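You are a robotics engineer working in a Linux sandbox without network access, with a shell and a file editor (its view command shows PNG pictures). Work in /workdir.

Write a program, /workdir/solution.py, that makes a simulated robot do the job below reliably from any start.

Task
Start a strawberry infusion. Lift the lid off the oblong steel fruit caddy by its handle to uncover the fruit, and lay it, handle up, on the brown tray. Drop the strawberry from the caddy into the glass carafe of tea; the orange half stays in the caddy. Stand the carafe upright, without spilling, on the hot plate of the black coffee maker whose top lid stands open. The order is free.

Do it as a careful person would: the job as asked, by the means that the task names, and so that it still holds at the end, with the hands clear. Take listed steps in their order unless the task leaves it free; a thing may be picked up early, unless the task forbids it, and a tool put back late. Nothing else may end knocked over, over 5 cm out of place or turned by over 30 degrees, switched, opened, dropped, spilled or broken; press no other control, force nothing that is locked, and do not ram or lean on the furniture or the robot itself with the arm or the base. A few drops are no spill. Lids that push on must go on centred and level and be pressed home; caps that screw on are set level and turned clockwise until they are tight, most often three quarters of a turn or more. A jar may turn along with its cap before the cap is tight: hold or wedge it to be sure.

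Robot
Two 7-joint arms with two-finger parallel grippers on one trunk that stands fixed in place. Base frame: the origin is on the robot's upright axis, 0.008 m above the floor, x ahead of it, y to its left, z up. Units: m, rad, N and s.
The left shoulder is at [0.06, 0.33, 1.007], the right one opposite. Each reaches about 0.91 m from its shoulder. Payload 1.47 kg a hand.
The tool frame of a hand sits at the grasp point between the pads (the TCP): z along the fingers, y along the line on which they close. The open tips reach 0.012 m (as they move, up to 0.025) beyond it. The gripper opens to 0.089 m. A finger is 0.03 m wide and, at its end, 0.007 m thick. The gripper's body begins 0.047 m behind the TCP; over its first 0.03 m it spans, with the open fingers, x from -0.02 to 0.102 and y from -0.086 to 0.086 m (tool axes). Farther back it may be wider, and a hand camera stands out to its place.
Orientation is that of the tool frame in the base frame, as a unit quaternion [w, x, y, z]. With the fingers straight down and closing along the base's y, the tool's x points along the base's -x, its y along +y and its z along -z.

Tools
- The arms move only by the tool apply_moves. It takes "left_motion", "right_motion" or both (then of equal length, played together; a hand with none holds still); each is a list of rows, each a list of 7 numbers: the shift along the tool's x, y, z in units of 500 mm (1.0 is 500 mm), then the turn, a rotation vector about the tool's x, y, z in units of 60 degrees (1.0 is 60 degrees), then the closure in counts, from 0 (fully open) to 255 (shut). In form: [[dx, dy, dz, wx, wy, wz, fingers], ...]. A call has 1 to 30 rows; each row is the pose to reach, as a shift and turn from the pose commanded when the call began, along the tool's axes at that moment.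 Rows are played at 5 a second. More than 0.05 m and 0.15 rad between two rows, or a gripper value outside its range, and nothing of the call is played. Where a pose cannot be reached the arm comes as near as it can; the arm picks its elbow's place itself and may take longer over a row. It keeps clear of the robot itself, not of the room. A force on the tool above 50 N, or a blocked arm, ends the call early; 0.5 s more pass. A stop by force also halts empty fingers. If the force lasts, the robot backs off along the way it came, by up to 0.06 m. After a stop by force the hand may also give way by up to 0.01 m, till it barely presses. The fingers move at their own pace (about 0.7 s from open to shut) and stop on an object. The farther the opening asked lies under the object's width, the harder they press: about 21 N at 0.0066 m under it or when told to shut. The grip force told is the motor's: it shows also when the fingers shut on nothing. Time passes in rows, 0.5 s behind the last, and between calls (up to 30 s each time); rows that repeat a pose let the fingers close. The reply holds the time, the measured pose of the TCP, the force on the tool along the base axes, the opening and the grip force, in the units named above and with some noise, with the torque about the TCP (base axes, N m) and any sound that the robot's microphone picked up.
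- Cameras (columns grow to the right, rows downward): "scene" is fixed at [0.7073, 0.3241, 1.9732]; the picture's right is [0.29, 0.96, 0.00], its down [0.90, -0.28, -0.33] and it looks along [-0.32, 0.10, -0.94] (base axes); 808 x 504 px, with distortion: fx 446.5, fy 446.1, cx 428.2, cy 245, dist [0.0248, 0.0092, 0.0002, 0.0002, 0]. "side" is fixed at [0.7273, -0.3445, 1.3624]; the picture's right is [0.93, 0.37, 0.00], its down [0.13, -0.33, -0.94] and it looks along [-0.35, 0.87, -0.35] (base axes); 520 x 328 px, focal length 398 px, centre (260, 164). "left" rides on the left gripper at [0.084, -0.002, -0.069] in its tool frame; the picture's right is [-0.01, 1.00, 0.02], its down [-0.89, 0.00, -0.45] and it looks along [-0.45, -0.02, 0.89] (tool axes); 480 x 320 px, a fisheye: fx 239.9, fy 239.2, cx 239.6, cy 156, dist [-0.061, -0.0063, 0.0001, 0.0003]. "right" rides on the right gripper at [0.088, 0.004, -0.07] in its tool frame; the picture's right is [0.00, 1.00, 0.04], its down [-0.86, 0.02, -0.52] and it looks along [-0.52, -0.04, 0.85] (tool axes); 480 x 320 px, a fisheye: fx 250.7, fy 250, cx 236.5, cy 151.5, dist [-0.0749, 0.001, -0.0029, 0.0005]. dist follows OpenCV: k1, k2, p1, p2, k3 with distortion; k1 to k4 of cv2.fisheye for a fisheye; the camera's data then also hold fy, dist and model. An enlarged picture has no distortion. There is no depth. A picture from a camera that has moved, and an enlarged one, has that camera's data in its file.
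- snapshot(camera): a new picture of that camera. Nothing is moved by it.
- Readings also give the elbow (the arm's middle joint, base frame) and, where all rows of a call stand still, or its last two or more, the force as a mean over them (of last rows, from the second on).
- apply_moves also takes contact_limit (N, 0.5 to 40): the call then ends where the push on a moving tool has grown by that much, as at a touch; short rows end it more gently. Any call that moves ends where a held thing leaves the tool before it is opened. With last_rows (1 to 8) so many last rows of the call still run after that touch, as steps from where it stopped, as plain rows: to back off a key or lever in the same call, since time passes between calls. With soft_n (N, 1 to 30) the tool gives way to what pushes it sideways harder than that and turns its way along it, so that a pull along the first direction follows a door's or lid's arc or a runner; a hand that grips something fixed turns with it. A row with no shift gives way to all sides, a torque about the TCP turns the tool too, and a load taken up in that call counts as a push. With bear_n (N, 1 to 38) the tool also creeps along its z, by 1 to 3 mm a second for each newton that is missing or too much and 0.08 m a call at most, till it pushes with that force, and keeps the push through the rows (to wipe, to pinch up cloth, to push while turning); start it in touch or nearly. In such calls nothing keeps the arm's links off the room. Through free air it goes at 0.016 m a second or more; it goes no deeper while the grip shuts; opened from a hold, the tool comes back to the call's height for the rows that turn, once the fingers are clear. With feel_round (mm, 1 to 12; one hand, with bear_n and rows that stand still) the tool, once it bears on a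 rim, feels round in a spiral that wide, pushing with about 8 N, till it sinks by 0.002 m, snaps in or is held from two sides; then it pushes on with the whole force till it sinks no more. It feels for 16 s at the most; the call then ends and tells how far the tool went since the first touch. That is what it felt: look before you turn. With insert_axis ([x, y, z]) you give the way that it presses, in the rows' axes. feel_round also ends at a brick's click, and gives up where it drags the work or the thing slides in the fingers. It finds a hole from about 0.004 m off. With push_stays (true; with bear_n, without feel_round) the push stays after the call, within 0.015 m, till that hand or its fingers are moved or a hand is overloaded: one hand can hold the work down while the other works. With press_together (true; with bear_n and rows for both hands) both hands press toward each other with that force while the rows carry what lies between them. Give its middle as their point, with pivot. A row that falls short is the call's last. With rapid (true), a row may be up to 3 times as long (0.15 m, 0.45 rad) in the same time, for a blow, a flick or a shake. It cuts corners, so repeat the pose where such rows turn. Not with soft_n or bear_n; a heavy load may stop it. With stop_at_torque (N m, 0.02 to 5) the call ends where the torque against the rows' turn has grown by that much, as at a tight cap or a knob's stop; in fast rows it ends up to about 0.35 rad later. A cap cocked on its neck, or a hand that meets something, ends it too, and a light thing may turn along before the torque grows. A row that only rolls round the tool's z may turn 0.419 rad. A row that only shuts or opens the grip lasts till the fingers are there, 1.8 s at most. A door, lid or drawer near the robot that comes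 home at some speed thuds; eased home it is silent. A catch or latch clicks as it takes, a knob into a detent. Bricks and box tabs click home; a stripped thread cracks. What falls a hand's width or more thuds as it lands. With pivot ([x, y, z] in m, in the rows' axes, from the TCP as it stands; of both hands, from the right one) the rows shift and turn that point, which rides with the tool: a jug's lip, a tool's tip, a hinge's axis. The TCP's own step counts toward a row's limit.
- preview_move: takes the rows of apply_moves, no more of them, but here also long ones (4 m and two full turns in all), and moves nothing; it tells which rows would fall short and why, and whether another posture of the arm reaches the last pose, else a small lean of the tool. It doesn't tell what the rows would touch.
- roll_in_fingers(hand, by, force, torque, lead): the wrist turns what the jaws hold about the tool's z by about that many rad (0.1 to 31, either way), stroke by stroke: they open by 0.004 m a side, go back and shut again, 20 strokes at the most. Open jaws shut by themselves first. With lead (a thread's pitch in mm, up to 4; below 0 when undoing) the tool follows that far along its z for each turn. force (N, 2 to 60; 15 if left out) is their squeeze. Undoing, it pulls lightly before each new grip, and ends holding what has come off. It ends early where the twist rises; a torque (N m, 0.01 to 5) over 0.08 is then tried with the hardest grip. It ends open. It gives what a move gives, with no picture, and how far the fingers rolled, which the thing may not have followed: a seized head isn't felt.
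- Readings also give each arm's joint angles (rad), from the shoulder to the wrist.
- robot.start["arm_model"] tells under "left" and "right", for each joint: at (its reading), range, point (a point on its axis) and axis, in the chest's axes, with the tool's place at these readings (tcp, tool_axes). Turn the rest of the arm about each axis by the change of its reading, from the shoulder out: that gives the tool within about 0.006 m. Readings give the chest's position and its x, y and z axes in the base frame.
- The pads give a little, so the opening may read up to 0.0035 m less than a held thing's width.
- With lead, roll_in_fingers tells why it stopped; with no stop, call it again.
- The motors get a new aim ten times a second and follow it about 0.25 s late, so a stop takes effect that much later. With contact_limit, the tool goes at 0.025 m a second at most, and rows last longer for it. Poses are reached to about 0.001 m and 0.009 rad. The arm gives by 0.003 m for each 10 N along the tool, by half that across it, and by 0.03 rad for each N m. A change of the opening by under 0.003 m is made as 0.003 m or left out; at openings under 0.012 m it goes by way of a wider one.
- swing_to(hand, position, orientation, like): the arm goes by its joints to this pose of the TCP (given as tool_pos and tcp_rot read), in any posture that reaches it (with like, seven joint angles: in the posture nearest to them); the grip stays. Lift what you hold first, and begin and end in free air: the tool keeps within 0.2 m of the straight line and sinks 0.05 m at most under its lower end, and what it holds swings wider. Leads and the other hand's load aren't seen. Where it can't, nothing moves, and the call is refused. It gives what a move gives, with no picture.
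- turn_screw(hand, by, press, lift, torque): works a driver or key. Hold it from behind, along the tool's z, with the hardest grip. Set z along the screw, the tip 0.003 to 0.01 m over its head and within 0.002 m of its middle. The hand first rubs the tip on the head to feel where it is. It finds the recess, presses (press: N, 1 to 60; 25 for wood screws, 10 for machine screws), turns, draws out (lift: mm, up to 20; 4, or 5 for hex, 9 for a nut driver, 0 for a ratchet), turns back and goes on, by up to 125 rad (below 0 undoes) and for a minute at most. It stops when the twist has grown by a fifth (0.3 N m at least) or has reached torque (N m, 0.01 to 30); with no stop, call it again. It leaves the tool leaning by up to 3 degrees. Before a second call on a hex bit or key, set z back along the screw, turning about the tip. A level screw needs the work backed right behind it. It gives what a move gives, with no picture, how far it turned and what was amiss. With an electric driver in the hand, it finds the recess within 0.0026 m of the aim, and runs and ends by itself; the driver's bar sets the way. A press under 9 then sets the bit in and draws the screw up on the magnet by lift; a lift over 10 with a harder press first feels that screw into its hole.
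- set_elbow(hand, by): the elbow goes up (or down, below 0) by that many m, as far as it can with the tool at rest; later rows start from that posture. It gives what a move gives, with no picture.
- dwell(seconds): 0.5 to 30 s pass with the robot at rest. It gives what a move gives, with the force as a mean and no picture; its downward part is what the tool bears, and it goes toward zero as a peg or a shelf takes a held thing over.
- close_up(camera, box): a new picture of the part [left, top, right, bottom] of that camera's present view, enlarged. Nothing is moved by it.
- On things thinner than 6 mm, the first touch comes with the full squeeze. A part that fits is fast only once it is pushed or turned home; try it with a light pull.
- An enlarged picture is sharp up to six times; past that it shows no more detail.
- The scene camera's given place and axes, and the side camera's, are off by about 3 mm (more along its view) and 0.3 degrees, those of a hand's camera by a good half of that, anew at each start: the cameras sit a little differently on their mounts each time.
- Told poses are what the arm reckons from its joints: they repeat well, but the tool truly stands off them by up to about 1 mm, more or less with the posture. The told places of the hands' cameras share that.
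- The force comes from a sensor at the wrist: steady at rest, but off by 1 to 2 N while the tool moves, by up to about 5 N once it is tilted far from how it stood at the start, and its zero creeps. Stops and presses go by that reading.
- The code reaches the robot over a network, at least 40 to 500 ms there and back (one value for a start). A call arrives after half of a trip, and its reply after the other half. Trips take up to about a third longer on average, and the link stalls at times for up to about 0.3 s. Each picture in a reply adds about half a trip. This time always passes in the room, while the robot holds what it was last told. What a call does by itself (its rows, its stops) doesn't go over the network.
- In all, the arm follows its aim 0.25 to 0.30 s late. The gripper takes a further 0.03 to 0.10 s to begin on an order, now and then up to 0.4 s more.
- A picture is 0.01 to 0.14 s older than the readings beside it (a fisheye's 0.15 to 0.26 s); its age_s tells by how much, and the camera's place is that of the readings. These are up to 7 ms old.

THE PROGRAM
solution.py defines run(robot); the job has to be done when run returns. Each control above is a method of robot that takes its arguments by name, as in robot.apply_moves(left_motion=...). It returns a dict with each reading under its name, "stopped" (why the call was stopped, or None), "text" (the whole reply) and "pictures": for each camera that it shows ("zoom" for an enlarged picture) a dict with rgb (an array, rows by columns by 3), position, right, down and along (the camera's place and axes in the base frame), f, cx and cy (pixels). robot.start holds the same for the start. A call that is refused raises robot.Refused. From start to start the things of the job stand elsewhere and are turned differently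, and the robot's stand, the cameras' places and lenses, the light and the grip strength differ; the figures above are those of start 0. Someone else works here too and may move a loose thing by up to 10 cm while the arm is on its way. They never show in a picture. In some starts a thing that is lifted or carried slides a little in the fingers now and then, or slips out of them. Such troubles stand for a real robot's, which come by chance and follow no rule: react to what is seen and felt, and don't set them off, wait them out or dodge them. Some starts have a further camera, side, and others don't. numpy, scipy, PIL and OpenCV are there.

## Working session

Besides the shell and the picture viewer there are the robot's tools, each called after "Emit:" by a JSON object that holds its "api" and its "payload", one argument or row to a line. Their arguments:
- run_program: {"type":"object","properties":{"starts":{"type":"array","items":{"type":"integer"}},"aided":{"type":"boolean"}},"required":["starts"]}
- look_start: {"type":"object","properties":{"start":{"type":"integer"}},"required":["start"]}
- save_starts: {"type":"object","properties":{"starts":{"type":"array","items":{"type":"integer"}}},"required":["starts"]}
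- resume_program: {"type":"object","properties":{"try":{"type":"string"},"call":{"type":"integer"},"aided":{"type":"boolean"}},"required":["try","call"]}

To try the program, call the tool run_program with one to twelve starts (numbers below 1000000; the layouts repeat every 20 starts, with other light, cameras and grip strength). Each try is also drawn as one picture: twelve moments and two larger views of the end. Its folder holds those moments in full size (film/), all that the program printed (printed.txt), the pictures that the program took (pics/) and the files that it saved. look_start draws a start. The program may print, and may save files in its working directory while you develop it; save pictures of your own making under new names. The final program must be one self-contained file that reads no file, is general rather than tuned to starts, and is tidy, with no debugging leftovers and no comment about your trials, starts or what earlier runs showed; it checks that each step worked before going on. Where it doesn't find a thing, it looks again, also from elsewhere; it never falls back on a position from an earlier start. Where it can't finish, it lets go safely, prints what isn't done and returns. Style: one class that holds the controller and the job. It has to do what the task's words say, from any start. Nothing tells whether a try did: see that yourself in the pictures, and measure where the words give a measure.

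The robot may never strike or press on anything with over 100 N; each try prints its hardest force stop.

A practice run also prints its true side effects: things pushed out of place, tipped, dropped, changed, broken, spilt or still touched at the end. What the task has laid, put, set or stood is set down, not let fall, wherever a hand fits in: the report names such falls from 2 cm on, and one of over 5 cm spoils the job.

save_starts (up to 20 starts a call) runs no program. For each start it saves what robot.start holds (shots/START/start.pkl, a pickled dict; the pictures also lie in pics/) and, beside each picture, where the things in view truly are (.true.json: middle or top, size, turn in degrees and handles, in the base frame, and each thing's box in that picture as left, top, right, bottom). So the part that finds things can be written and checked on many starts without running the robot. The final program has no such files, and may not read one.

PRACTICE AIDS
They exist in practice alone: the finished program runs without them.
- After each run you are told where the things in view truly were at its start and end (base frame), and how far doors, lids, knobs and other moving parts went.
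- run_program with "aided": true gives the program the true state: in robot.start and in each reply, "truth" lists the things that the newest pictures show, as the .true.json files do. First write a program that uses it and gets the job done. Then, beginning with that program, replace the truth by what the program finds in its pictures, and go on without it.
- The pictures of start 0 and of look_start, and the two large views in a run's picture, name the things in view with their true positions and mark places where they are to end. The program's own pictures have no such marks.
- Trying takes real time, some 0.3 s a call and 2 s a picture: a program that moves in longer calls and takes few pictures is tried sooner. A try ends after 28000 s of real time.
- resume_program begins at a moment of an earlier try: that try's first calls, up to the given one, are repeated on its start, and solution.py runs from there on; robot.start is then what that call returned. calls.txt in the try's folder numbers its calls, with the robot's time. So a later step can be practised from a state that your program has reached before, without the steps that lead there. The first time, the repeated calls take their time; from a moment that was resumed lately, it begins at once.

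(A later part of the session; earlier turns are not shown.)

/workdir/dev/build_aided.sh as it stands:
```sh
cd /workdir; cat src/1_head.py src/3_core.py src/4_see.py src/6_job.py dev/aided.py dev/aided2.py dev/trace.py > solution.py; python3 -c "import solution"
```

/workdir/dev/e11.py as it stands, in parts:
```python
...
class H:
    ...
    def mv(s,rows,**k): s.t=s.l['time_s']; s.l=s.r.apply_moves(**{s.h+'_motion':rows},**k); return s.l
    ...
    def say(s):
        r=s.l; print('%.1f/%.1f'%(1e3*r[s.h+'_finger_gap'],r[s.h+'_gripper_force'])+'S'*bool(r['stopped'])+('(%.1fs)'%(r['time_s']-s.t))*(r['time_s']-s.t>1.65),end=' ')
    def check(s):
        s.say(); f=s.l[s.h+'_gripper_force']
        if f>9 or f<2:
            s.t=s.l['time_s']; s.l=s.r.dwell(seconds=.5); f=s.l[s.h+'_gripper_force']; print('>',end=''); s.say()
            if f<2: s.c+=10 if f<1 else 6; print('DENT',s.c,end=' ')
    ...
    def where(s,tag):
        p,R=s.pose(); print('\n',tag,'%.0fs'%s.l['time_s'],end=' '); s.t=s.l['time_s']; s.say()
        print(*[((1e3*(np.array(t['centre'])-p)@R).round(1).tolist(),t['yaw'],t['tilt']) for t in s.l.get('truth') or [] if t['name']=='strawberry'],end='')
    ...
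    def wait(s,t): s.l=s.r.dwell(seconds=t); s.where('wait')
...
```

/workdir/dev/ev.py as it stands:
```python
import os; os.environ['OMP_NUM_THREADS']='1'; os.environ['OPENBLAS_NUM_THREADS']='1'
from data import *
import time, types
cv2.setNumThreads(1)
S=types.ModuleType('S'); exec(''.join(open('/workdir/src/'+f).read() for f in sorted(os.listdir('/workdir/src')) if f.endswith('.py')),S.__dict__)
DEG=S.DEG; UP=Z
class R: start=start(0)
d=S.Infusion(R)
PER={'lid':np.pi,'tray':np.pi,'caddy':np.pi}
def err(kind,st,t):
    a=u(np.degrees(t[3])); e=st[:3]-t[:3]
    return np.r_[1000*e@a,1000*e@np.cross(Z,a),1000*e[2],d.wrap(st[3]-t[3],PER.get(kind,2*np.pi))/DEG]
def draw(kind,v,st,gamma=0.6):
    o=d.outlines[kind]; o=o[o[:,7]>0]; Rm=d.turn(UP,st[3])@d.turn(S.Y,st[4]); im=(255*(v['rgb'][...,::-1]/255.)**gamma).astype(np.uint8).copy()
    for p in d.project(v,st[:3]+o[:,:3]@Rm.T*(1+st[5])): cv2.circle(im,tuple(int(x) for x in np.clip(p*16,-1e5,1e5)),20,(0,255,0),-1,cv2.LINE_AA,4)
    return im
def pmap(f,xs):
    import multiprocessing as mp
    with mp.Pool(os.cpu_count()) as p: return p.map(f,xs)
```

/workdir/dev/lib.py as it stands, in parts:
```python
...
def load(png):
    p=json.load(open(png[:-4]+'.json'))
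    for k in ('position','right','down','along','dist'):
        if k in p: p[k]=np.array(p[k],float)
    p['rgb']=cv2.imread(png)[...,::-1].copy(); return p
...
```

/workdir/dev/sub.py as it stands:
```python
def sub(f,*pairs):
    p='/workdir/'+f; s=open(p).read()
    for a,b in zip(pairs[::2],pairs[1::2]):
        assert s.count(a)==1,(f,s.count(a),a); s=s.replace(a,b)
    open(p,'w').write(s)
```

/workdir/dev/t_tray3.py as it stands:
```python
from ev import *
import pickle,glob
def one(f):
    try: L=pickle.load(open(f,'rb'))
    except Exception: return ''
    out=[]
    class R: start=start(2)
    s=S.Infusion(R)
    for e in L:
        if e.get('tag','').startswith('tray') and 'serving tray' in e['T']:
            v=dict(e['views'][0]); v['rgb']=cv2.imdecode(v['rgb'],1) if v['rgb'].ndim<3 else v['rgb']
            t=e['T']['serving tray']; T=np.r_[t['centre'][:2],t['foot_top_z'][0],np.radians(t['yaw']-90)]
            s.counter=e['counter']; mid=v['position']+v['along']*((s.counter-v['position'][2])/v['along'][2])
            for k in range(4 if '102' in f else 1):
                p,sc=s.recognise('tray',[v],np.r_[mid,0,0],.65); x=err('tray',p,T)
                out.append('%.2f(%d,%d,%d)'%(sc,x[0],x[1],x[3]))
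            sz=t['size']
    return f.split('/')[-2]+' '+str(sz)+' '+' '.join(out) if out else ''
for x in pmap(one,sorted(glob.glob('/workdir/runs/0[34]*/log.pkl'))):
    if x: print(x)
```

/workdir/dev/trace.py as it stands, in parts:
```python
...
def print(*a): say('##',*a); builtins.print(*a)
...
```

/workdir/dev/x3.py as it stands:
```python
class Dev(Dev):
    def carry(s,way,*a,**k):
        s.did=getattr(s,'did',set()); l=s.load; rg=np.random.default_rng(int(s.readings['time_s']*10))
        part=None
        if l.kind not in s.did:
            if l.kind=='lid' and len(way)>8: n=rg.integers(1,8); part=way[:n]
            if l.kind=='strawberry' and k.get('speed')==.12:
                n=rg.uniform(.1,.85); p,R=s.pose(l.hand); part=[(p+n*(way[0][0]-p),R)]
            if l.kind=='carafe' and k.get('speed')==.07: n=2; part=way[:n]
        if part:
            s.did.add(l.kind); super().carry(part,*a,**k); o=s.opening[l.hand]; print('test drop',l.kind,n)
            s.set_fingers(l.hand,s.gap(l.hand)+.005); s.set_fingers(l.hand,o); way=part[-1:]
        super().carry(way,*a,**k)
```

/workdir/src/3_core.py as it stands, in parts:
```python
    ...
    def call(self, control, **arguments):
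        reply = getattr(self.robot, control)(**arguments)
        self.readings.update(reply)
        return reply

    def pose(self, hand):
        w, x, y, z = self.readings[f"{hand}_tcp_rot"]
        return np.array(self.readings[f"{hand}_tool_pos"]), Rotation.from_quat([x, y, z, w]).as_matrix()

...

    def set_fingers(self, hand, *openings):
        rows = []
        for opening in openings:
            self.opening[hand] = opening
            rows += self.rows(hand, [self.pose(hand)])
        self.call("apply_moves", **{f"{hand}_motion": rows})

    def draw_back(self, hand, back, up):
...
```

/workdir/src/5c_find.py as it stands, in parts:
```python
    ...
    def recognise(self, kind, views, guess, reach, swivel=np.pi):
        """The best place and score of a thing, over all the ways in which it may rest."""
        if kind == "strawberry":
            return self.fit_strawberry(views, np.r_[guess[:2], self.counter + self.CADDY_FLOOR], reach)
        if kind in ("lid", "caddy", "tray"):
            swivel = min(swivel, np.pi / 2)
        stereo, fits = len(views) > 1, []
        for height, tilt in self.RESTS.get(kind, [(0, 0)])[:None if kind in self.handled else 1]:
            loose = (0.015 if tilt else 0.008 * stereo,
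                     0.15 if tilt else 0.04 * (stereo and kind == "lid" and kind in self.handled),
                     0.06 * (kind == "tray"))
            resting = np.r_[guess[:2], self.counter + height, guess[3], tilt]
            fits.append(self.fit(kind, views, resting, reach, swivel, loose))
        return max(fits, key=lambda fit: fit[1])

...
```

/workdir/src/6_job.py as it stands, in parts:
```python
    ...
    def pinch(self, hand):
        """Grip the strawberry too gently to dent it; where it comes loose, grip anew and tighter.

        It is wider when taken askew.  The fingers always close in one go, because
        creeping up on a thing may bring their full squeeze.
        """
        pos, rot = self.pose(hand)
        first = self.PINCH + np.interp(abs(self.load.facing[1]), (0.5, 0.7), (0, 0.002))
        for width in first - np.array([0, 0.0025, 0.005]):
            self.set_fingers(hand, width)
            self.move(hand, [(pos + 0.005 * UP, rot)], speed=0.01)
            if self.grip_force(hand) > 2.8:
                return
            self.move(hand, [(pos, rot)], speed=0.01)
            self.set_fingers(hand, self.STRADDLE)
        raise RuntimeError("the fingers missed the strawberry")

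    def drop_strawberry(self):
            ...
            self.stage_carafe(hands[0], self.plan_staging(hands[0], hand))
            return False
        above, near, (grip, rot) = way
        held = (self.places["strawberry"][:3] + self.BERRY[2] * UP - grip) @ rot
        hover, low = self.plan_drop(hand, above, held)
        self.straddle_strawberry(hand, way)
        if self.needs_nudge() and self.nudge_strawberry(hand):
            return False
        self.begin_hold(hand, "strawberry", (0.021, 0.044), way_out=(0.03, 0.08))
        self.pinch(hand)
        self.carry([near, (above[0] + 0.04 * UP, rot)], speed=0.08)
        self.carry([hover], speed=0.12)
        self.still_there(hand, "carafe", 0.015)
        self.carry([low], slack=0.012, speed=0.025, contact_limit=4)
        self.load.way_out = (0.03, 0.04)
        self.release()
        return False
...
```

```bash
cd /workdir/dev && python3 - <<'E'
from sub import sub
sub('src/5c_find.py','0.06 * (kind == "tray")','0.08 * (kind == "tray")')
E
python3 t_tray3.py | awk '{print $1,$5,$6,$7,$8,$9,$10}' | grep -E "102|31|34|110"; cd ..; for d in runs/04[6-9]_* runs/05*_start101 runs/06*_start101; do echo "== $d"; cat $d/printed.txt | cut -c1-330 | head -6; done; ls runs/057_start101
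```

```text
044_start31 0.83(6,-7,0) 0.83(-1,-2,0) 0.84(-1,-2,0)   
044_start34 1.07(0,4,0) 1.07(-2,0,0) 1.07(-2,0,0)   
045_start102 0.74(-1,4,0) 0.74(-1,4,0) 0.74(-1,4,0) 0.74(-1,4,0) 0.74(-1,4,0) 0.74(-1,4,0)
045_start110 0.82(-3,-3,0) 0.83(-4,0,0) 0.83(-4,0,0)   
== runs/046_start101
172 2.2s 29.2/0.0 [-0.7, 0.0, 0.0] stopped in row 1 (left hand): the held thing left the tool; the commanded pose is now the measured one 
wait 1.2s 29.2/0.1 [-0.7, 0.0, -0.2]  
117 1.3s 48.1/0.2 [-0.7, -0.2, -0.3]  
wait 1.1s 48.1/0.1 [-0.8, 0.0, -0.3]  
== runs/047_start101
wait 1.1s 48.3/0.0 [-0.6, 0.1, 0.0]  
131 1.1s 43.3/0.1 [-0.6, 0.0, 0.0]  
172 2.1s 30.0/3.1 [-0.8, 0.1, -0.2] stopped in row 1 (left hand): the held thing left the tool; the commanded pose is now the measured one 
wait 1.1s 30.4/2.3 [-0.6, -0.1, -0.1]  
== runs/048_start101
175 1.4s 26.0/20.7 [-0.5, -0.4, 1.4]  
wait 1.1s 27.9/0.0 [-0.6, 0.2, 0.0]  
175 1.1s 27.9/0.1 [-0.7, -0.1, -0.3]  
175 1.1s 27.9/0.0 [-0.6, 0.0, -0.1]  
175 1.3s 27.9/0.0 [-0.9, 0.0, -0.1]  
174 1.3s 27.9/0.1 [-0.6, 0.1, -0.1]  
== runs/049_start101
154 1.1s 35.3/0.0 [-0.6, 0.1, -0.3]  
156 1.1s 34.4/0.0 [-0.6, 0.0, -0.2]  
158 1.5s 33.6/1.1 [-0.6, -0.1, -0.3]  
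160 1.0s 33.6/0.1 [-0.7, -0.1, -0.2]  
161 1.1s 32.8/1.2 [-0.5, -0.1, 0.0]  
162 1.1s 33.2/0.4 [-0.6, 0.1, -0.1]  
== runs/050_start101
up 0.9s 48.3/0.0 [-0.6, 0.0, -0.3]  
171 2.2s 30.9/3.9 [-0.8, 0.0, -0.1]  
171 1.1s 30.4/4.3 [-0.6, -0.2, 0.1]  
171 1.1s 30.9/3.2 [-0.6, 0.0, 0.0]  
up 0.8s 48.1/0.0 [-0.8, 0.1, -0.2]  
171 1.1s 30.9/3.2 [-0.8, -0.1, 0.0]  
== runs/051_start101
up 3.2s 30.4/3.7 [-1.0, 0.2, 4.0]  
up 1.5s 31.3/5.4 [-0.6, 2.2, 6.0]  
wait 1.6s 31.5/4.0 [-0.3, 1.9, 4.3]  
up 4.0s 31.3/7.3 [-0.5, -0.2, 0.2]  
up 1.5s 30.9/3.7 [-0.3, 0.1, 2.3]  
wait 1.6s 31.3/3.5 [0.1, -0.6, 2.3]  
== runs/052_start101
['stopped', 'text', 'every row is in reach', 'pictures']
Traceback (most recent call last):
== runs/053_start101
['stopped', 'text', 'taken', 'pictures'] taken
ramp171 2.1s 28.8/22.8 [-0.3, 0.0, -0.2]  
wait 1.1s 29.2/0.1 [-0.7, 0.0, -0.1]  
ramp171 2.3s 29.6/0.0 [-0.6, 0.1, -0.1]  
wait 1.1s 29.6/0.0 [-0.6, -0.1, -0.1]  
ramp171 2.1s 28.8/0.0 [-0.7, -0.1, -0.3]  
== runs/054_start101
181>171 1.6s 31.5/5.3 [-0.6, 0.3, 0.1]  
wait 1.2s 31.5/4.8 [-0.8, 0.0, 0.0]  
181>171 1.6s 30.0/4.2 [-0.7, -0.1, -0.1]  
wait 1.2s 30.0/3.7 [-0.7, 0.3, -0.1]  
181>171 1.0s 30.4/2.1 [-0.6, 0.3, -0.2]  
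wait 1.2s 30.4/2.6 [-0.5, 0.2, -0.3]  
== runs/055_start101
[[ 0.97 -0.18  0.17]
 [-0.19 -0.98  0.02]
 [ 0.17 -0.06 -0.98]]

 {'yaw': -20} 30.9/3.5(2.2s) 30.9/3.2 28.3/0.0 DENT 182 26.9/3.3 26.9/3.1 26.9/3.2 26.9/2.9 26.9/2.7 
 {'dx': 6} 27.3/3.8 26.9/5.7 26.0/1.5S(2.0s) DENT 188 25.2/6.0 25.2/4.2 24.8/6.1 24.8/10.1 25.2/5.7 
== runs/056_start101
20.8/15.1 17.6/13.6(2.7s) 185:24.8/1.1 188:25.2/6.3(1.7s) 
 80 0 25.2/9.7 25.2/10.3 25.2/9.7 25.6/5.8 25.2/6.8 25.2/9.5 25.6/5.7 25.2/6.6 25.2/9.7 25.2/8.5 
 117 0 25.2/7.8 25.6/6.2 25.6/6.8 25.6/6.7 25.6/6.6 25.6/6.2 25.2/6.7 25.6/6.6 25.6/6.4 25.6/7.2 
 150 0 25.2/8.3 25.2/6.1 25.2/9.0 25.6/6.3 25.2/8.2 25.2/6.6 25.2/5.9 23.5/3.7 23.5/2.9S 23.9/1.0 
 168 0 23.5/1.4S 23.5/0.5 23.5/0.2 23.5/0.0 23.5/0.1 23.5/0.0 23.5/0.0 23.5/0.1 23.5/0.0 23.5/0.0 
 117 1 23.5/0.1 23.5/0.0 23.5/0.2 23.5/0.1 23.5/0.1 23.5/0.2 23.5/0.0 23.5/0.0 23.5/0.1 23.5/0.1 
== runs/057_start101

 {'up': -2.5} 32.3/0.0(1.8s) DENT 182 26.0/1.9 24.8/16.7 DENT 188 24.8/3.4 24.8/2.7 24.4/4.4 24.4/4.2 23.5/0.4S(2.1s) DENT 198 22.1/7.0(1.9s) 22.1/6.0(1.7s) 22.1/5.8(1.8s) 22.1/6.4(1.7s) 22.1/5.6(1.9s) 22.1/5.9 
== runs/058_start101

 {'up': -1.8} 28.8/0.1(2.0s) >28.8/0.1 DENT 182 26.5/0.3 >26.5/0.1 DENT 192 24.4/8.7(1.9s) 24.4/8.7 24.8/7.1(1.9s) 24.4/8.7 24.4/9.2(1.8s) >24.4/9.0 24.4/8.6 24.4/9.1(1.9s) >24.4/8.8 24.4/9.0 24.4/9.4(1.9s) >24.4/9.3 24.4/9.0(1.8s) 24.4/9.0(1.9s) 24.8/7.9(1.7s) 
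== runs/059_start101
226:10.1/0.0 229:9.7/0.1 231:8.0/0.4 232:8.0/0.8 233:8.0/0.0 234:8.0/3.4 235:7.6/1.2 236:7.6/21.5(1.7s) 238:7.6/22.4 240:7.6/22.3 244:7.6/23.0(2.3s) 248:7.6/23.3 
 237 117 0 7.6/22.0(2.3s) 7.6/23.3 7.6/22.1 7.6/21.0 
 237 200 0 7.6/22.7 7.6/22.4 7.6/22.5 7.6/21.6 
 237 117 1 7.6/22.1(1.9s) 7.6/21.4 7.6/21.6 7.6/21.7 
 237 200 1 7.6/22.2 7.6/22.1(1.7s) 7.6/22.3 7.6/22.6 
 237 117 2 7.6/22.1(1.9s) 7.6/22.1(2.1s) 7.6/21.4(1.9s) 7.6/23.2(1.9s) 
== runs/060_start101
31.5/4.6 30.9/0.0(1.8s) >30.9/0.0 DENT 181 27.5/3.7 27.5/3.5 27.3/5.7 27.3/0.1(1.9s) >27.3/0.1 DENT 191 24.8/2.9(2.0s) 23.9/7.3 24.4/3.8 23.5/0.1(1.8s) >23.9/0.2 DENT 201 22.5/7.0 22.5/5.0(2.3s) 22.5/6.0(1.8s) 22.5/6.1(2.0s) 22.5/6.4(2.1s) 22.5/5.2(1.7s) 22.5/6.2(2.1s) 22.5/6.8(2.0s) 22.5/6.2(2.1s) 22.5/6.2(2.0s) 22.5/6.3(2.1s) 
== runs/061_start101
25.2/18.2 >27.3/0.1 DENT 185 25.6/1.8 >25.6/2.1 25.6/2.9 25.6/2.3 25.6/2.7 25.6/2.3 25.6/2.8 25.6/2.9 25.6/3.0 25.6/2.9 25.6/2.8 25.6/2.5 25.6/3.2 25.6/2.8 25.6/3.2 25.6/2.5 25.6/2.7 25.6/2.8 25.6/3.3 25.6/3.0 25.6/2.8 25.6/2.3 25.6/2.9 25.6/2.8 25.6/3.2 
== runs/062_start101

 {'yaw': -35} 29.6/0.0S(2.6s) >29.6/0.2 DENT 181 
 {'yaw': 30} 27.9/7.6 
 {'yaw': -35} 26.5/1.0 >26.5/0.4 DENT 191 
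 {'yaw': 30} 24.8/8.3(1.9s) 24.8/9.2(1.7s) >24.8/9.2 24.4/8.7 24.4/8.3 24.8/6.7(1.8s) 24.8/6.8(1.9s) 24.4/7.1(1.7s) 24.4/6.6(1.8s) 
== runs/063_start101
158:33.6/0.4 159:33.6/0.2 160:33.6/1.0 161:33.2/0.5 162:32.3/0.1S 163:31.5/0.0 164:31.5/0.0 165:31.5/0.0 166:30.4/0.0 167:30.4/0.2 168:30.4/0.1 169:30.0/0.4 
 shut 270s 41.6/0.0 ([-3.8, 1.3, 14.2], -7.0, 0)
 {'up': 5} 271s 30.0/0.2 ([-3.7, 1.6, 14.1], -7.0, 0)
 wait 273s 30.0/0.8 ([-4.0, 1.7, 15.0], -6.0, 3)
 {'up': 175} 276s 29.6/0.0 ([-26.0, -17.3, 187.4], 16.0, 128)
 {'up': 175, 'dy': -200} 279s 29.6/0.0 ([-18.5, 176.4, 188.6], -10.0, 105)
== runs/064_start101
28.8/0.0S(2.3s) >28.8/0.1 DENT 182 26.0/1.0 >26.0/1.1 DENT 188 25.2/5.6(2.1s) 25.2/3.9 25.2/4.5(2.1s) 25.2/3.9(2.0s) 25.2/4.2(2.1s) 25.2/4.1(2.1s) 25.2/4.4(2.0s) 24.8/5.7 25.2/3.9 25.2/4.9 25.2/3.7(2.1s) 24.8/5.3 25.2/4.2 24.8/6.1 
== runs/065_start101
181>171 1.6s 31.5/5.3 [-0.6, 0.3, 0.1]  
wait 1.2s 31.5/4.8 [-0.8, 0.0, 0.0]  
up 1.3s 31.5/4.8 [-0.6, -0.2, -0.6]  
wait 3.6s 31.5/5.7 [-0.8, 0.0, -0.3]  
173 1.4s 30.9/5.7 [-0.8, 0.1, -0.4]  
wait 1.2s 30.9/5.9 [-0.8, 0.2, -0.2]  
== runs/066_start101
[33.6/0.4 26.9/4.6 [34.0/0.1 30.0/0.1 >30.0/0.0 DENT 179 [30.0/0.0 27.5/4.0 [30.0/0.0 27.5/3.4 [30.4/0.0 27.9/3.1 [30.4/0.0 27.9/2.8 [30.4/0.0 27.9/2.3 [30.4/0.0 27.9/2.9 [30.4/0.1 27.9/3.2 [29.6/0.0 27.3/0.0 >26.0/0.1 DENT 189 [26.0/0.0 23.9/3.8 [26.5/0.1 23.9/4.2 [26.5/0.0 23.9/4.5 [26.0/0.2 23.9/3.5 [26.5/0.1 23.1/0.1S(1.7s) 
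calls.txt
film
film.png
printed.txt
solution.py
```

```bash
cd /workdir && grep -h -A2 "^pinch strawberry" runs/0[34]*/trace.txt | grep -v "^--" | sed -E 's/ q \[.*//; s/apply //; s/ +/ /g' | awk '/^pinch/{printf "\n"; next} {printf "%s %s %s | ", $(NF-2),$(NF-1),$NF}' | head -60 | tr '\n' ';'; python3 - <<'E'
import pickle,glob
print()
for f in sorted(glob.glob('/workdir/runs/04[45]*/log.pkl')):
    L=pickle.load(open(f,'rb')); T=L[-1]['T']
    print(f.split('/')[-2][-3:],[T[k]['size'] for k in ('strawberry','coffee carafe','pan lid') if k in T][:1],end=' ')
E
```

```text
;gap 0.0319 8.2 | gap 0.0319 8.1 | ;gap 0.0315 7.4 | gap 0.0315 7.6 | ;gap 0.0319 7.7 | gap 0.0315 7.7 | ;gap 0.0315 8.2 | gap 0.0315 8.1 | ;gap 0.0312 5.8 | gap 0.0312 6.3 | ;gap 0.0315 6.0 | gap 0.0315 6.4 | ;gap 0.0304 4.0 | gap 0.0304 4.3 | ;gap 0.0328 10.6 | gap 0.0328 10.5 | ;gap 0.0312 6.5 | gap 0.0312 6.9 | ;gap 0.0341 12.0 | gap 0.0341 11.4 | ;gap 0.0312 6.9 | gap 0.0312 6.8 | ;gap 0.0308 4.9 | gap 0.0304 3.7 | ;gap 0.0311 5.2 | gap 0.0311 5.9 | ;gap 0.0301 2.4 | gap 0.0301 2.5 | ;gap 0.0315 6.3 | gap 0.0315 6.3 | ;gap 0.0315 6.6 | gap 0.0315 6.5 | ;gap 0.0312 6.9 | gap 0.0312 6.8 | ;gap 0.0315 7.0 | gap 0.0315 6.6 | ;gap 0.0317 6.0 | gap 0.0317 6.1 | ;gap 0.0312 5.4 | gap 0.0312 5.4 | ;gap 0.0312 6.1 | gap 0.0312 6.3 | ;gap 0.0321 8.5 | gap 0.0321 8.0 | ;gap 0.0317 5.6 | gap 0.0317 5.8 | ;gap 0.0312 6.2 | gap 0.0312 5.9 | ;gap 0.0312 6.8 | gap 0.0312 7.4 | ;gap 0.0313 5.0 | gap 0.0313 4.7 | ;gap 0.0312 6.1 | gap 0.0312 5.5 | ;gap 0.0328 5.9 | gap 0.0328 6.5 | ;gap 0.0248 13.3 | gap 0.0292 0.0 | ;gap 0.0288 0.2 | gap 0.0288 0.0 | ;gap 0.0292 0.0 | gap 0.0292 0.1 | ;gap 0.0283 0.1 | gap 0.0283 0.1 | ;gap 0.0283 0.1 | gap 0.0283 0.1 | ;gap 0.0283 0.0 | gap 0.0283 0.0 | ;gap 0.0283 0.0 | gap 0.0283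 0.1 | ;gap 0.0292 0.1 | gap 0.0292 0.2 | ;gap 0.0283 0.0 | gap 0.0283 0.2 | ;gap 0.0313 4.5 | gap 0.0313 4.9 | ;gap 0.0312 7.0 | gap 0.0312 6.9 | ;gap 0.0312 3.9 | gap 0.0312 3.9 | ;gap 0.0316 5.1 | gap 0.0316 5.2 | ;gap 0.0317 6.4 | gap 0.0317 6.2 | ;gap 0.0316 6.0 | gap 0.0316 5.6 | ;gap 0.0314 5.9 | gap 0.0314 5.9 | 
t27 [[0.039, 0.034, 0.029]] t31 [[0.039, 0.034, 0.029]] t34 [[0.039, 0.034, 0.029]] t42 [[0.039, 0.034, 0.029]] t49 [[0.039, 0.034, 0.029]] 100 [[0.039, 0.034, 0.029]] 101 [[0.039, 0.034, 0.029]] 102 [[0.039, 0.034, 0.029]] 103 [[0.039, 0.034, 0.029]] 104 [[0.039, 0.034, 0.029]] 105 [[0.039, 0.034, 0.029]] 106 [[0.039, 0.034, 0.029]] 109 [[0.039, 0.034, 0.029]] 110 [[0.039, 0.034, 0.029]] 
```

```bash
cd /workdir && cat runs/054_start101/solution.py | tail -12; (cat dev/e11.py; cat <<'E'
    import random
    t=random.SystemRandom().uniform(.5,2); h.l=robot.dwell(seconds=t); print('%.2f'%t,end=' ')
    for i in range(5):
        h.mv([[0,0,-.001,0,0,0,h.c+9],[0,0,-.001,0,0,0,h.c]]); h.check(); h.mv([[0,0,.001,0,0,0,117]]*2)
E
) > solution.py
```

```text
        if tag==117: s.t=r['time_s']; return
        print(tag,'%.1fs'%(r['time_s']-s.t),'%.1f/%.1f'%(1e3*r[s.h+'_finger_gap'],r[s.h+'_gripper_force']),r[s.h+'_contact_force'],'STOP'*bool(r['stopped']),r.get('heard') or '',*[((1e3*(np.array(t['centre'])-r[s.h+'_tool_pos'])@s.R).round().tolist(),t['yaw'],t['tilt'],t['size'] if t['size']!=[.039,.034,.029] else '') for t in r.get('truth') or [] if t['name']=='strawberry'],end='\n'); s.t=r['time_s']
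    def row(s,dz,c): return [*(np.array([0,0,dz*.002])@s.R).tolist(),0,0,0,int(c)]
    def rows(s,tag,rows): s.c=rows[-1][-1]; s.show(tag,s.r.apply_moves(**{s.h+'_motion':rows}))
    def up(s,mm,n=1): s.rows('up',[s.row(mm*(i+1)/n,s.c) for i in range(n)])
    def to(s,c): s.rows(c,[s.row(0,c)])
    def wait(s,t): s.show('wait',s.r.dwell(seconds=t))
def run(robot):
    h=H(robot)
    def two(a,b):
        h.to(117); h.rows('%d>%d'%(a,b),[[.002,0,0,0,0,0,a],[0,0,0,0,0,0,b]]); h.wait(.5)
    for i in range(8): two(181,171)
```

Emit:
{"api": "resume_program", "payload": {
  "try": "045_start101",
  "call": 109
}}

```text
start 101: the program ran to its end; ended at 260 s after 12 calls; force stops 0; side effects: strawberry broken; picture: runs/067_start101/film.png
truly, at the start (base frame, m): pan lid middle [0.619, -0.144, 0.979], turned -11.0 degrees; serving tray middle [0.888, -0.21, 0.871], turned 86.0 degrees; coffee carafe middle [0.687, 0.288, 0.929], turned 58.0 degrees; front coffee maker hot plate top [0.901, 0.201, 0.896], turned -103.0 degrees
truly, at the end (base frame, m): pan lid middle [0.888, -0.208, 0.889], turned -5.0 degrees; serving tray middle [0.888, -0.21, 0.871], turned 86.0 degrees; strawberry middle [0.612, -0.069, 0.881], turned -7.0 degrees; coffee carafe middle [0.687, 0.288, 0.929], turned 58.0 degrees; front coffee maker hot plate top [0.901, 0.201, 0.896], turned -103.0 degrees; food pan middle [0.612, -0.133, 0.912], turned -13.0 degrees; orange half middle [0.594, -0.211, 0.884], turned -13.0 degrees; front coffee maker switch middle [0.817, 0.22, 0.876], turned to -0.0 degrees (shut 0.0, open 44.0); microwave counter left sliding door middle [0.518, -0.218, 0.499], slid to 0.0 (shut 0.0, open 0.354); front coffee maker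 middle [0.951, 0.19, 1.006], turned -103.0 degrees
truly, parts that move: front coffee maker switch turns from 0 (shut) to 44 (open) degrees: -0 at the start, -0 to -0 on the way, -0 at the end; microwave counter left sliding door slides from 0 (shut) to 354 (open) mm: 0 at the start, 0 to 0 on the way, 0 at the end
0.69 28.8/0.0(2.2s) >28.8/0.1 DENT 182 24.8/4.2 24.8/4.7 24.8/5.6 24.8/5.3
```

```bash
cd /workdir && grep -l roll_in runs/*/solution.py | head; (cat dev/e11.py; cat <<'E'
    h.t=h.l['time_s']; h.l=robot.roll_in_fingers(hand=h.h,by=-0.1,force=4,lead=-1); h.say(); print(h.l['text'][:400]); h.where('rolled'); h.wait(1)
    print([ (k,v) for k,v in h.l.items() if 'gap' in k])
E
) > solution.py
```

```text
runs/025_start27/solution.py
```

Emit:
{"api": "resume_program", "payload": {
  "try": "045_start101",
  "call": 109
}}

```text
start 101: the program ran to its end; ended at 250 s after 2 calls; force stops 0; side effects: strawberry broken; strawberry is still touched; picture: runs/068_start101/film.png
truly, at the start (base frame, m): pan lid middle [0.619, -0.144, 0.979], turned -11.0 degrees; serving tray middle [0.888, -0.21, 0.871], turned 86.0 degrees; coffee carafe middle [0.687, 0.288, 0.929], turned 58.0 degrees; front coffee maker hot plate top [0.901, 0.201, 0.896], turned -103.0 degrees
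truly, at the end (base frame, m): pan lid middle [0.888, -0.208, 0.889], turned -5.0 degrees; serving tray middle [0.888, -0.21, 0.871], turned 86.0 degrees; strawberry middle [0.611, -0.072, 0.881], turned -2.0 degrees; coffee carafe middle [0.687, 0.288, 0.929], turned 58.0 degrees; front coffee maker hot plate top [0.901, 0.201, 0.896], turned -103.0 degrees; food pan middle [0.612, -0.133, 0.912], turned -13.0 degrees; orange half middle [0.594, -0.211, 0.884], turned -13.0 degrees; front coffee maker switch middle [0.817, 0.22, 0.876], turned to -0.0 degrees (shut 0.0, open 44.0); microwave counter left sliding door middle [0.518, -0.218, 0.499], slid to 0.0 (shut 0.0, open 0.354); front coffee maker middle [0.951, 0.19, 1.006], turned -103.0 degrees
truly, parts that move: front coffee maker switch turns from 0 (shut) to 44 (open) degrees: -0 at the start, -0 to -0 on the way, -0 at the end; microwave counter left sliding door slides from 0 (shut) to 354 (open) mm: 0 at the start, 0 to 0 on the way, 0 at the end
22.9/0.0(5.4s) time_s: 248.3
left_tool_pos: [0.6129, -0.0688, 0.8974]
left_tcp_rot: [-0.017, 0.995, -0.046, 0.087]
left_contact_force: [-0.7, -0.1, -0.4]
left_mean force: [-0.58, 0.02, -0.04]
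left_torque: [0.04, -0.09, -0.01]
left_finger_gap: 0.0229
left_gripper_force: 0.0
left_joint angles: [0.663, 0.709, -0.002, 1.269, -0.147, 1.045, 0.637]
left_elbow: [0.242, 0.1879, 1.195]
right_tool_pos: [0.2424, -0.5689, 1

 rolled 248s 22.9/0.0 
 wait 250s 22.9/0.1 [('left_finger_gap', 0.0229), ('right_finger_gap', 0.0888)]
```

```bash
cd /workdir/dev && python3 - <<'E'
from sub import sub
sub('src/6_job.py','np.array([0, 0.0025, 0.005]):','np.array([0, 0.0025, 0.005, 0.008, 0.011]):','(0.021, 0.044)','(0.017, 0.044)')
sub('src/3_core.py','''    def set_fingers(self, hand, *openings):
        rows = []
        for opening in openings:
            self.opening[hand] = opening
            rows += self.rows(hand, [self.pose(hand)])
        self.call("apply_moves", **{f"{hand}_motion": rows})
''','''    def set_fingers(self, hand, opening):
        self.opening[hand] = opening
        self.call("apply_moves", **{f"{hand}_motion": self.rows(hand, [self.pose(hand)])})
''')
E
cd .. && grep -n "set_fingers(" src/*.py dev/trace.py dev/x3.py; sh dev/build.sh final; awk 'length>110' solution.py; grep -n -i -E "truth|open\(|pickle|start [0-9]|trial|debug" solution.py; wc solution.py; cd dev && python3 t_kin.py 12 16
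```

```text
src/3_core.py:261:    def set_fingers(self, hand, opening):
src/3_core.py:351:            self.set_fingers(hand, opening)
src/3_core.py:355:            self.set_fingers(hand, opening)
src/6_job.py:30:        self.set_fingers(hand, 0)
src/6_job.py:38:            self.set_fingers(hand, self.opening[hand] - 0.0032)
src/6_job.py:95:        self.set_fingers(load.hand, load.opening)
src/6_job.py:373:            self.set_fingers(hand, width)
src/6_job.py:378:            self.set_fingers(hand, self.STRADDLE)
dev/x3.py:12:            s.set_fingers(l.hand,s.gap(l.hand)+.005); s.set_fingers(l.hand,o); way=part[-1:]
 1268  7981 69150 solution.py
12 swings 44 (init 2, room 0.238) travel fails 0 long room 0.080 stray 0.119 cpu 10 ok 
13 swings 61 (init 3, room 0.271) travel fails 0 long room 0.057 stray 0.119 cpu 13 N [14. 85.] -45 side -3 0 ok 
14 swings 39 (init 2, room 0.217) travel fails 0 long room 0.064 stray 0.116 cpu 12 N [ -6. -79.] -40 side -2 0 ok 
15 swings 48 (init 2, room 0.226) travel fails 0 long room 0.086 stray 0.103 cpu 10 ok 
```

Emit:
{"api": "run_program", "payload": {
  "starts": [212,213,215,216,217,219]
}}

```text
start 212: the program ran to its end; ended at 288 s after 183 calls; force stops 0; side effects: none; picture: runs/069_start212/film.png
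truly, at the start (base frame, m): pan lid middle [0.602, -0.17, 0.973], turned -13.0 degrees; serving tray middle [0.88, -0.23, 0.865], turned 81.0 degrees; coffee carafe middle [0.673, 0.115, 0.923], turned -67.0 degrees; front coffee maker hot plate top [0.898, 0.174, 0.89], turned -104.0 degrees
truly, at the end (base frame, m): pan lid middle [0.878, -0.231, 0.883], turned -10.0 degrees; serving tray middle [0.88, -0.23, 0.865], turned 81.0 degrees; strawberry middle [0.933, 0.165, 0.912], turned 94.0 degrees; coffee carafe middle [0.885, 0.195, 0.957], turned -58.0 degrees; front coffee maker hot plate top [0.898, 0.174, 0.89], turned -104.0 degrees
truly, parts that move: front coffee maker switch turns from 0 (shut) to 44 (open) degrees: -0 at the start, -0 to -0 on the way, -0 at the end; middle coffee maker lid turns from 0 (shut) to 100 (open) degrees: -0 at the start, -0 to -0 on the way, -0 at the end; middle coffee maker switch turns from 0 (shut) to 44 (open) degrees: -0 at the start, -0 to -0 on the way, -0 at the end; front coffee maker lid turns from 0 (shut) to 100 (open) degrees: 100 at the start, 100 to 100 on the way, 100 at the end; microwave door turns from 0 (shut) to 95 (open) degrees: 0 at the start, 0 to 0 on the way, 0 at the end; microwave counter left sliding door slides from 0 (shut) to 354 (open) mm: 0 at the start, 0 to 0 on the way, 0 at the end
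The infusion is started.

start 213: the program ran to its end; ended at 314 s after 180 calls; force stops 0; side effects: none; picture: runs/069_start213/film.png
truly, at the start (base frame, m): pan lid middle [0.623, -0.024, 0.967], turned 8.0 degrees; serving tray middle [0.896, -0.099, 0.859], turned 89.0 degrees; coffee carafe middle [0.655, 0.266, 0.917], turned -123.0 degrees; front coffee maker hot plate top [0.888, 0.315, 0.884], turned -100.0 degrees; food pan middle [0.619, -0.016, 0.9], turned 7.0 degrees
truly, at the end (base frame, m): pan lid middle [0.89, -0.104, 0.876], turned -3.0 degrees; serving tray middle [0.896, -0.099, 0.859], turned 89.0 degrees; strawberry middle [0.888, 0.31, 0.904], turned 0.0 degrees; coffee carafe middle [0.898, 0.34, 0.951], turned -121.0 degrees; front coffee maker hot plate top [0.888, 0.315, 0.884], turned -100.0 degrees
truly, parts that move: front coffee maker switch turns from 0 (shut) to 44 (open) degrees: -0 at the start, -0 to -0 on the way, -0 at the end; middle coffee maker lid turns from 0 (shut) to 100 (open) degrees: -0 at the start, -0 to -0 on the way, -0 at the end; middle coffee maker switch turns from 0 (shut) to 44 (open) degrees: -0 at the start, -0 to -0 on the way, -0 at the end; front coffee maker lid turns from 0 (shut) to 100 (open) degrees: 100 at the start, 100 to 100 on the way, 100 at the end; microwave door turns from 0 (shut) to 95 (open) degrees: 0 at the start, 0 to 0 on the way, 0 at the end; microwave timer turns from 0 (shut) to 310 (open) degrees: 0 at the start, 0 to 0 on the way, 0 at the end; microwave counter left sliding door slides from 0 (shut) to 354 (open) mm: 0 at the start, 0 to 0 on the way, 0 at the end; back coffee maker switch turns from 0 (shut) to 44 (open)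 degrees: -0 at the start, -0 to -0 on the way, -0 at the end
The infusion is started.

start 215: the program ran to its end; ended at 588 s after 353 calls; force stops 0; side effects: none; picture: runs/069_start215/film.png
truly, at the start (base frame, m): pan lid middle [0.598, -0.152, 0.977], turned -3.0 degrees; serving tray middle [0.902, -0.224, 0.87], turned 86.0 degrees; coffee carafe middle [0.657, 0.203, 0.927], turned -107.0 degrees; front coffee maker hot plate top [0.911, 0.175, 0.894], turned -103.0 degrees
truly, at the end (base frame, m): pan lid middle [0.891, -0.227, 0.887], turned -5.0 degrees; serving tray middle [0.902, -0.224, 0.87], turned 86.0 degrees; strawberry middle [0.902, 0.152, 0.914], turned 30.0 degrees; coffee carafe middle [0.889, 0.163, 0.961], turned 31.0 degrees; front coffee maker hot plate top [0.911, 0.175, 0.894], turned -103.0 degrees
truly, parts that move: front coffee maker switch turns from 0 (shut) to 44 (open) degrees: -0 at the start, -0 to -0 on the way, -0 at the end; middle coffee maker lid turns from 0 (shut) to 100 (open) degrees: -0 at the start, -0 to -0 on the way, -0 at the end; middle coffee maker switch turns from 0 (shut) to 44 (open) degrees: -0 at the start, -0 to -0 on the way, -0 at the end; front coffee maker lid turns from 0 (shut) to 100 (open) degrees: 100 at the start, 100 to 100 on the way, 100 at the end; microwave door turns from 0 (shut) to 95 (open) degrees: 0 at the start, 0 to 0 on the way, 0 at the end; microwave timer turns from 0 (shut) to 310 (open) degrees: 0 at the start, 0 to 0 on the way, 0 at the end; microwave counter left sliding door slides from 0 (shut) to 354 (open) mm: 0 at the start, 0 to 0 on the way, 0 at the end; coffee counter right sliding door slides from 0 (shut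) to 369 (open) mm: 0 at the start, 0 to 0 on the way, 0 at the end
Trouble: something is in the way of the strawberry.
Trouble: something is in the way of the strawberry.
The infusion is started.

start 216: the program ran to its end; ended at 364 s after 213 calls; force stops 0; side effects: none; picture: runs/069_start216/film.png
truly, at the start (base frame, m): pan lid middle [0.506, 0.394, 0.967], turned 58.0 degrees; serving tray middle [0.736, 0.612, 0.859], turned 135.0 degrees; coffee carafe middle [0.09, 0.721, 0.918], turned 25.0 degrees; front coffee maker hot plate top [0.404, 0.837, 0.884], turned -49.0 degrees; food pan middle [0.507, 0.387, 0.9], turned 59.0 degrees
truly, at the end (base frame, m): pan lid middle [0.74, 0.607, 0.877], turned 44.0 degrees; serving tray middle [0.736, 0.612, 0.859], turned 135.0 degrees; strawberry middle [0.423, 0.836, 0.903], turned -159.0 degrees; coffee carafe middle [0.397, 0.812, 0.952], turned 72.0 degrees; front coffee maker hot plate top [0.404, 0.837, 0.884], turned -49.0 degrees
truly, parts that move: middle coffee maker lid turns from 0 (shut) to 100 (open) degrees: -0 at the start, -0 to -0 on the way, -0 at the end; middle coffee maker switch turns from 0 (shut) to 44 (open) degrees: -0 at the start, -0 to -0 on the way, -0 at the end; front coffee maker switch turns from 0 (shut) to 44 (open) degrees: -0 at the start, -0 to -0 on the way, -0 at the end; front coffee maker lid turns from 0 (shut) to 100 (open) degrees: 100 at the start, 100 to 100 on the way, 100 at the end; microwave door turns from 0 (shut) to 95 (open) degrees: 0 at the start, 0 to 0 on the way, 0 at the end; microwave counter left sliding door slides from 0 (shut) to 354 (open) mm: 0 at the start, 0 to 0 on the way, 0 at the end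; back coffee maker switch turns from 0 (shut) to 44 (open) degrees: -0 at the start, -0 to -0 on the way, -0 at the end
The infusion is started.

start 217: the program ran to its end; ended at 324 s after 209 calls; force stops 0; side effects: none; picture: runs/069_start217/film.png
truly, at the start (base frame, m): pan lid middle [0.39, 0.472, 0.981], turned 62.0 degrees; serving tray middle [0.642, 0.651, 0.874], turned 134.0 degrees; coffee carafe middle [0.212, 0.697, 0.932], turned -105.0 degrees; front coffee maker hot plate top [0.325, 0.902, 0.898], turned -53.0 degrees; food pan middle [0.384, 0.476, 0.915], turned 60.0 degrees
truly, at the end (base frame, m): pan lid middle [0.643, 0.647, 0.892], turned 44.0 degrees; serving tray middle [0.642, 0.651, 0.874], turned 134.0 degrees; strawberry middle [0.336, 0.93, 0.92], turned -106.0 degrees; coffee carafe middle [0.311, 0.877, 0.966], turned 64.0 degrees; front coffee maker hot plate top [0.325, 0.902, 0.898], turned -53.0 degrees
truly, parts that move: front coffee maker switch turns from 0 (shut) to 44 (open) degrees: -0 at the start, -0 to -0 on the way, -0 at the end; middle coffee maker lid turns from 0 (shut) to 100 (open) degrees: -0 at the start, -0 to -0 on the way, -0 at the end; middle coffee maker switch turns from 0 (shut) to 44 (open) degrees: -0 at the start, -0 to -0 on the way, -0 at the end; front coffee maker lid turns from 0 (shut) to 100 (open) degrees: 100 at the start, 100 to 100 on the way, 100 at the end; microwave door turns from 0 (shut) to 95 (open) degrees: 0 at the start, 0 to 0 on the way, 0 at the end; microwave counter left sliding door slides from 0 (shut) to 354 (open) mm: 0 at the start, 0 to 0 on the way, 0 at the end
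The infusion is started.

start 219: the program ran to its end; ended at 286 s after 174 calls; force stops 0; side effects: none; picture: runs/069_start219/film.png
truly, at the start (base frame, m): pan lid middle [0.499, 0.431, 0.977], turned 60.0 degrees; serving tray middle [0.718, 0.624, 0.87], turned 140.0 degrees; coffee carafe middle [0.1, 0.733, 0.927], turned 41.0 degrees; front coffee maker hot plate top [0.398, 0.865, 0.894], turned -49.0 degrees; food pan middle [0.495, 0.427, 0.91], turned 59.0 degrees
truly, at the end (base frame, m): pan lid middle [0.724, 0.617, 0.888], turned 49.0 degrees; serving tray middle [0.718, 0.624, 0.87], turned 140.0 degrees; strawberry middle [0.403, 0.897, 0.916], turned -135.0 degrees; coffee carafe middle [0.39, 0.841, 0.961], turned 71.0 degrees; front coffee maker hot plate top [0.398, 0.865, 0.894], turned -49.0 degrees
truly, parts that move: middle coffee maker lid turns from 0 (shut) to 100 (open) degrees: -0 at the start, -0 to -0 on the way, -0 at the end; middle coffee maker switch turns from 0 (shut) to 44 (open) degrees: -0 at the start, -0 to -0 on the way, -0 at the end; front coffee maker switch turns from 0 (shut) to 44 (open) degrees: -0 at the start, -0 to -0 on the way, -0 at the end; front coffee maker lid turns from 0 (shut) to 100 (open) degrees: 100 at the start, 100 to 100 on the way, 100 at the end; microwave door turns from 0 (shut) to 95 (open) degrees: 0 at the start, 0 to 0 on the way, 0 at the end; microwave counter left sliding door slides from 0 (shut) to 354 (open) mm: 0 at the start, 0 to 0 on the way, 0 at the end; back coffee maker switch turns from 0 (shut) to 44 (open) degrees: -0 at the start, -0 to -0 on the way, -0 at the end
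The infusion is started.
```

```bash
cd /workdir; ls runs/069_start215 runs/069_start215/pics | head -12 | tr '\n' ' '; sed -n 95,260p runs/069_start215/calls.txt | cut -c1-170 | grep -v -E "dwell|close_up|snapshot" | head -90
```

```text
runs/069_start215: calls.txt film film.png pics printed.txt solution.py  runs/069_start215/pics: 000_left.json 000_left.png 000_right.json 95 145.7 s apply_moves
96 148.0 s swing_to
100 157.2 s apply_moves
102 164.2 s apply_moves
104 166.7 s apply_moves
106 169.3 s apply_moves
108 171.8 s apply_moves
110 173.8 s apply_moves
111 178.7 s apply_moves
112 181.8 s apply_moves
113 183.0 s apply_moves
114 185.7 s swing_to
115 188.1 s swing_to
116 190.9 s swing_to
119 194.9 s swing_to
122 199.8 s swing_to
123 201.4 s swing_to
124 203.3 s swing_to
125 205.0 s swing_to
126 206.3 s apply_moves
129 209.4 s swing_to
132 214.7 s apply_moves
133 218.0 s swing_to
137 226.4 s apply_moves
139 233.2 s apply_moves
141 235.8 s apply_moves
143 238.4 s apply_moves
145 241.1 s apply_moves
147 243.2 s apply_moves
149 245.5 s apply_moves
150 246.8 s apply_moves
151 249.6 s apply_moves
152 250.7 s apply_moves
153 255.2 s apply_moves
155 257.6 s apply_moves
157 259.9 s apply_moves
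158 262.6 s apply_moves
159 263.9 s apply_moves
160 267.0 s swing_to
161 269.3 s swing_to
162 271.5 s swing_to
165 275.4 s swing_to
168 279.4 s swing_to
169 280.9 s swing_to
170 283.5 s swing_to
171 285.2 s swing_to
172 287.3 s apply_moves
175 290.4 s swing_to
178 295.0 s apply_moves
179 298.4 s swing_to
183 306.6 s apply_moves
185 313.6 s apply_moves
187 316.2 s apply_moves
189 318.8 s apply_moves
191 321.3 s apply_moves
193 323.4 s apply_moves
195 325.9 s apply_moves
196 327.1 s apply_moves
197 330.1 s apply_moves
198 331.1 s apply_moves
199 336.0 s apply_moves
201 338.5 s apply_moves
203 340.8 s apply_moves
204 343.4 s apply_moves
205 345.8 s swing_to
206 348.1 s swing_to
207 349.2 s apply_moves
208 351.4 s swing_to
211 354.5 s swing_to
214 359.1 s swing_to
215 360.9 s swing_to
216 363.6 s swing_to
217 365.4 s swing_to
218 367.4 s apply_moves
221 370.2 s swing_to
224 375.0 s apply_moves
225 379.9 s swing_to
229 388.1 s apply_moves
231 395.2 s apply_moves
233 397.8 s apply_moves
235 400.4 s apply_moves
237 403.0 s apply_moves
239 405.1 s apply_moves
241 407.3 s apply_moves
242 408.6 s apply_moves
243 411.6 s apply_moves
244 416.0 s apply_moves
247 420.4 s apply_moves
248 421.5 s apply_moves
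249 423.6 s apply_moves
```

View /workdir/runs/069_start215/film.png

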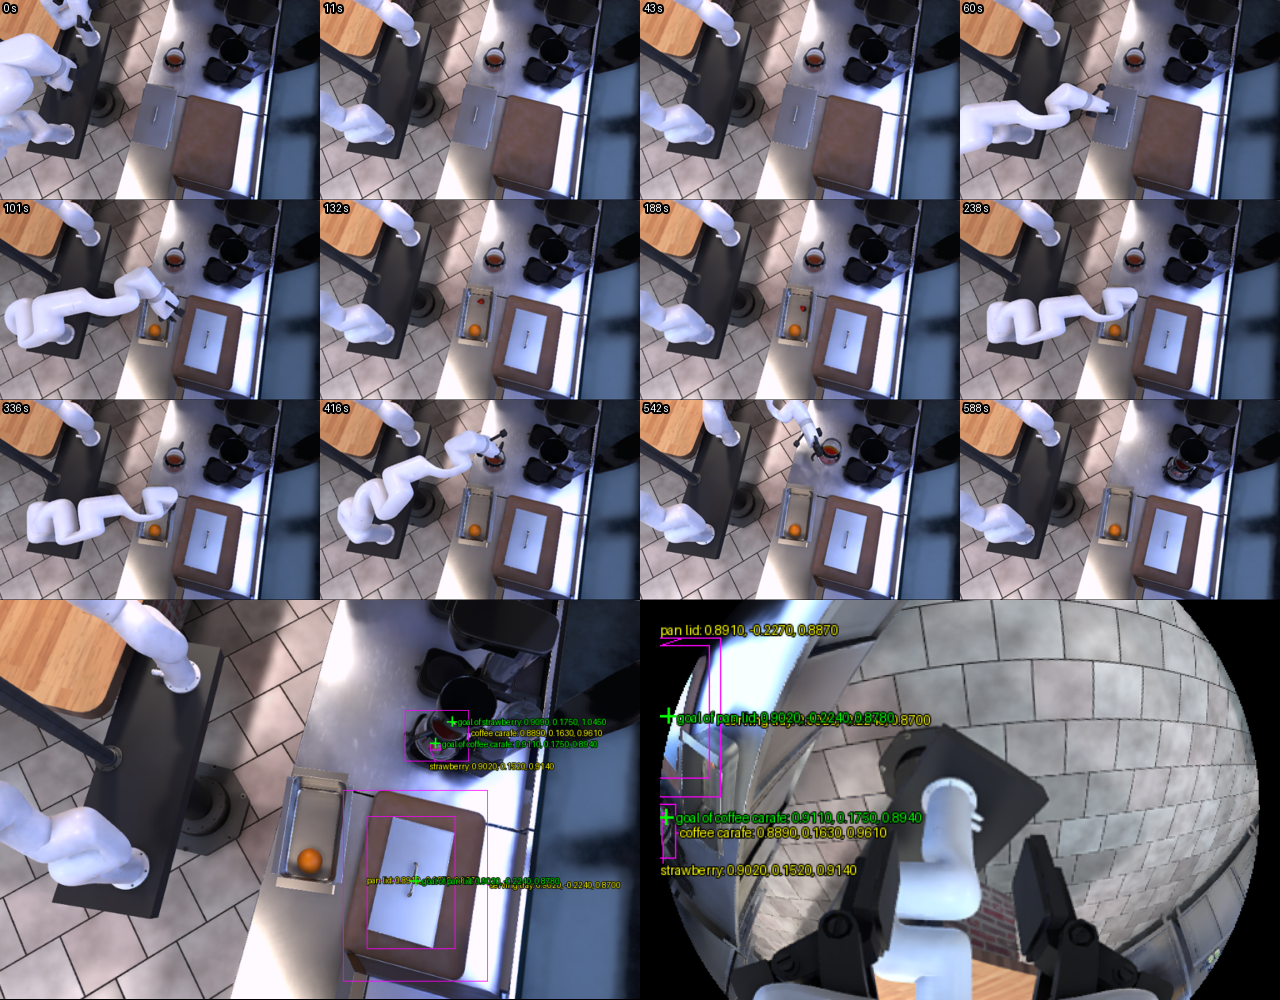

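```bash
cd /workdir && cp solution.py dev/final_v1.py; cat > solution.py <<'E'
def run(robot):
    s=robot.start
    print(s['stopped']); print({k:v for k,v in s.items() if k.startswith('right') or 'reach' in k or 'short' in k})
E
```

```text
(no output)
```

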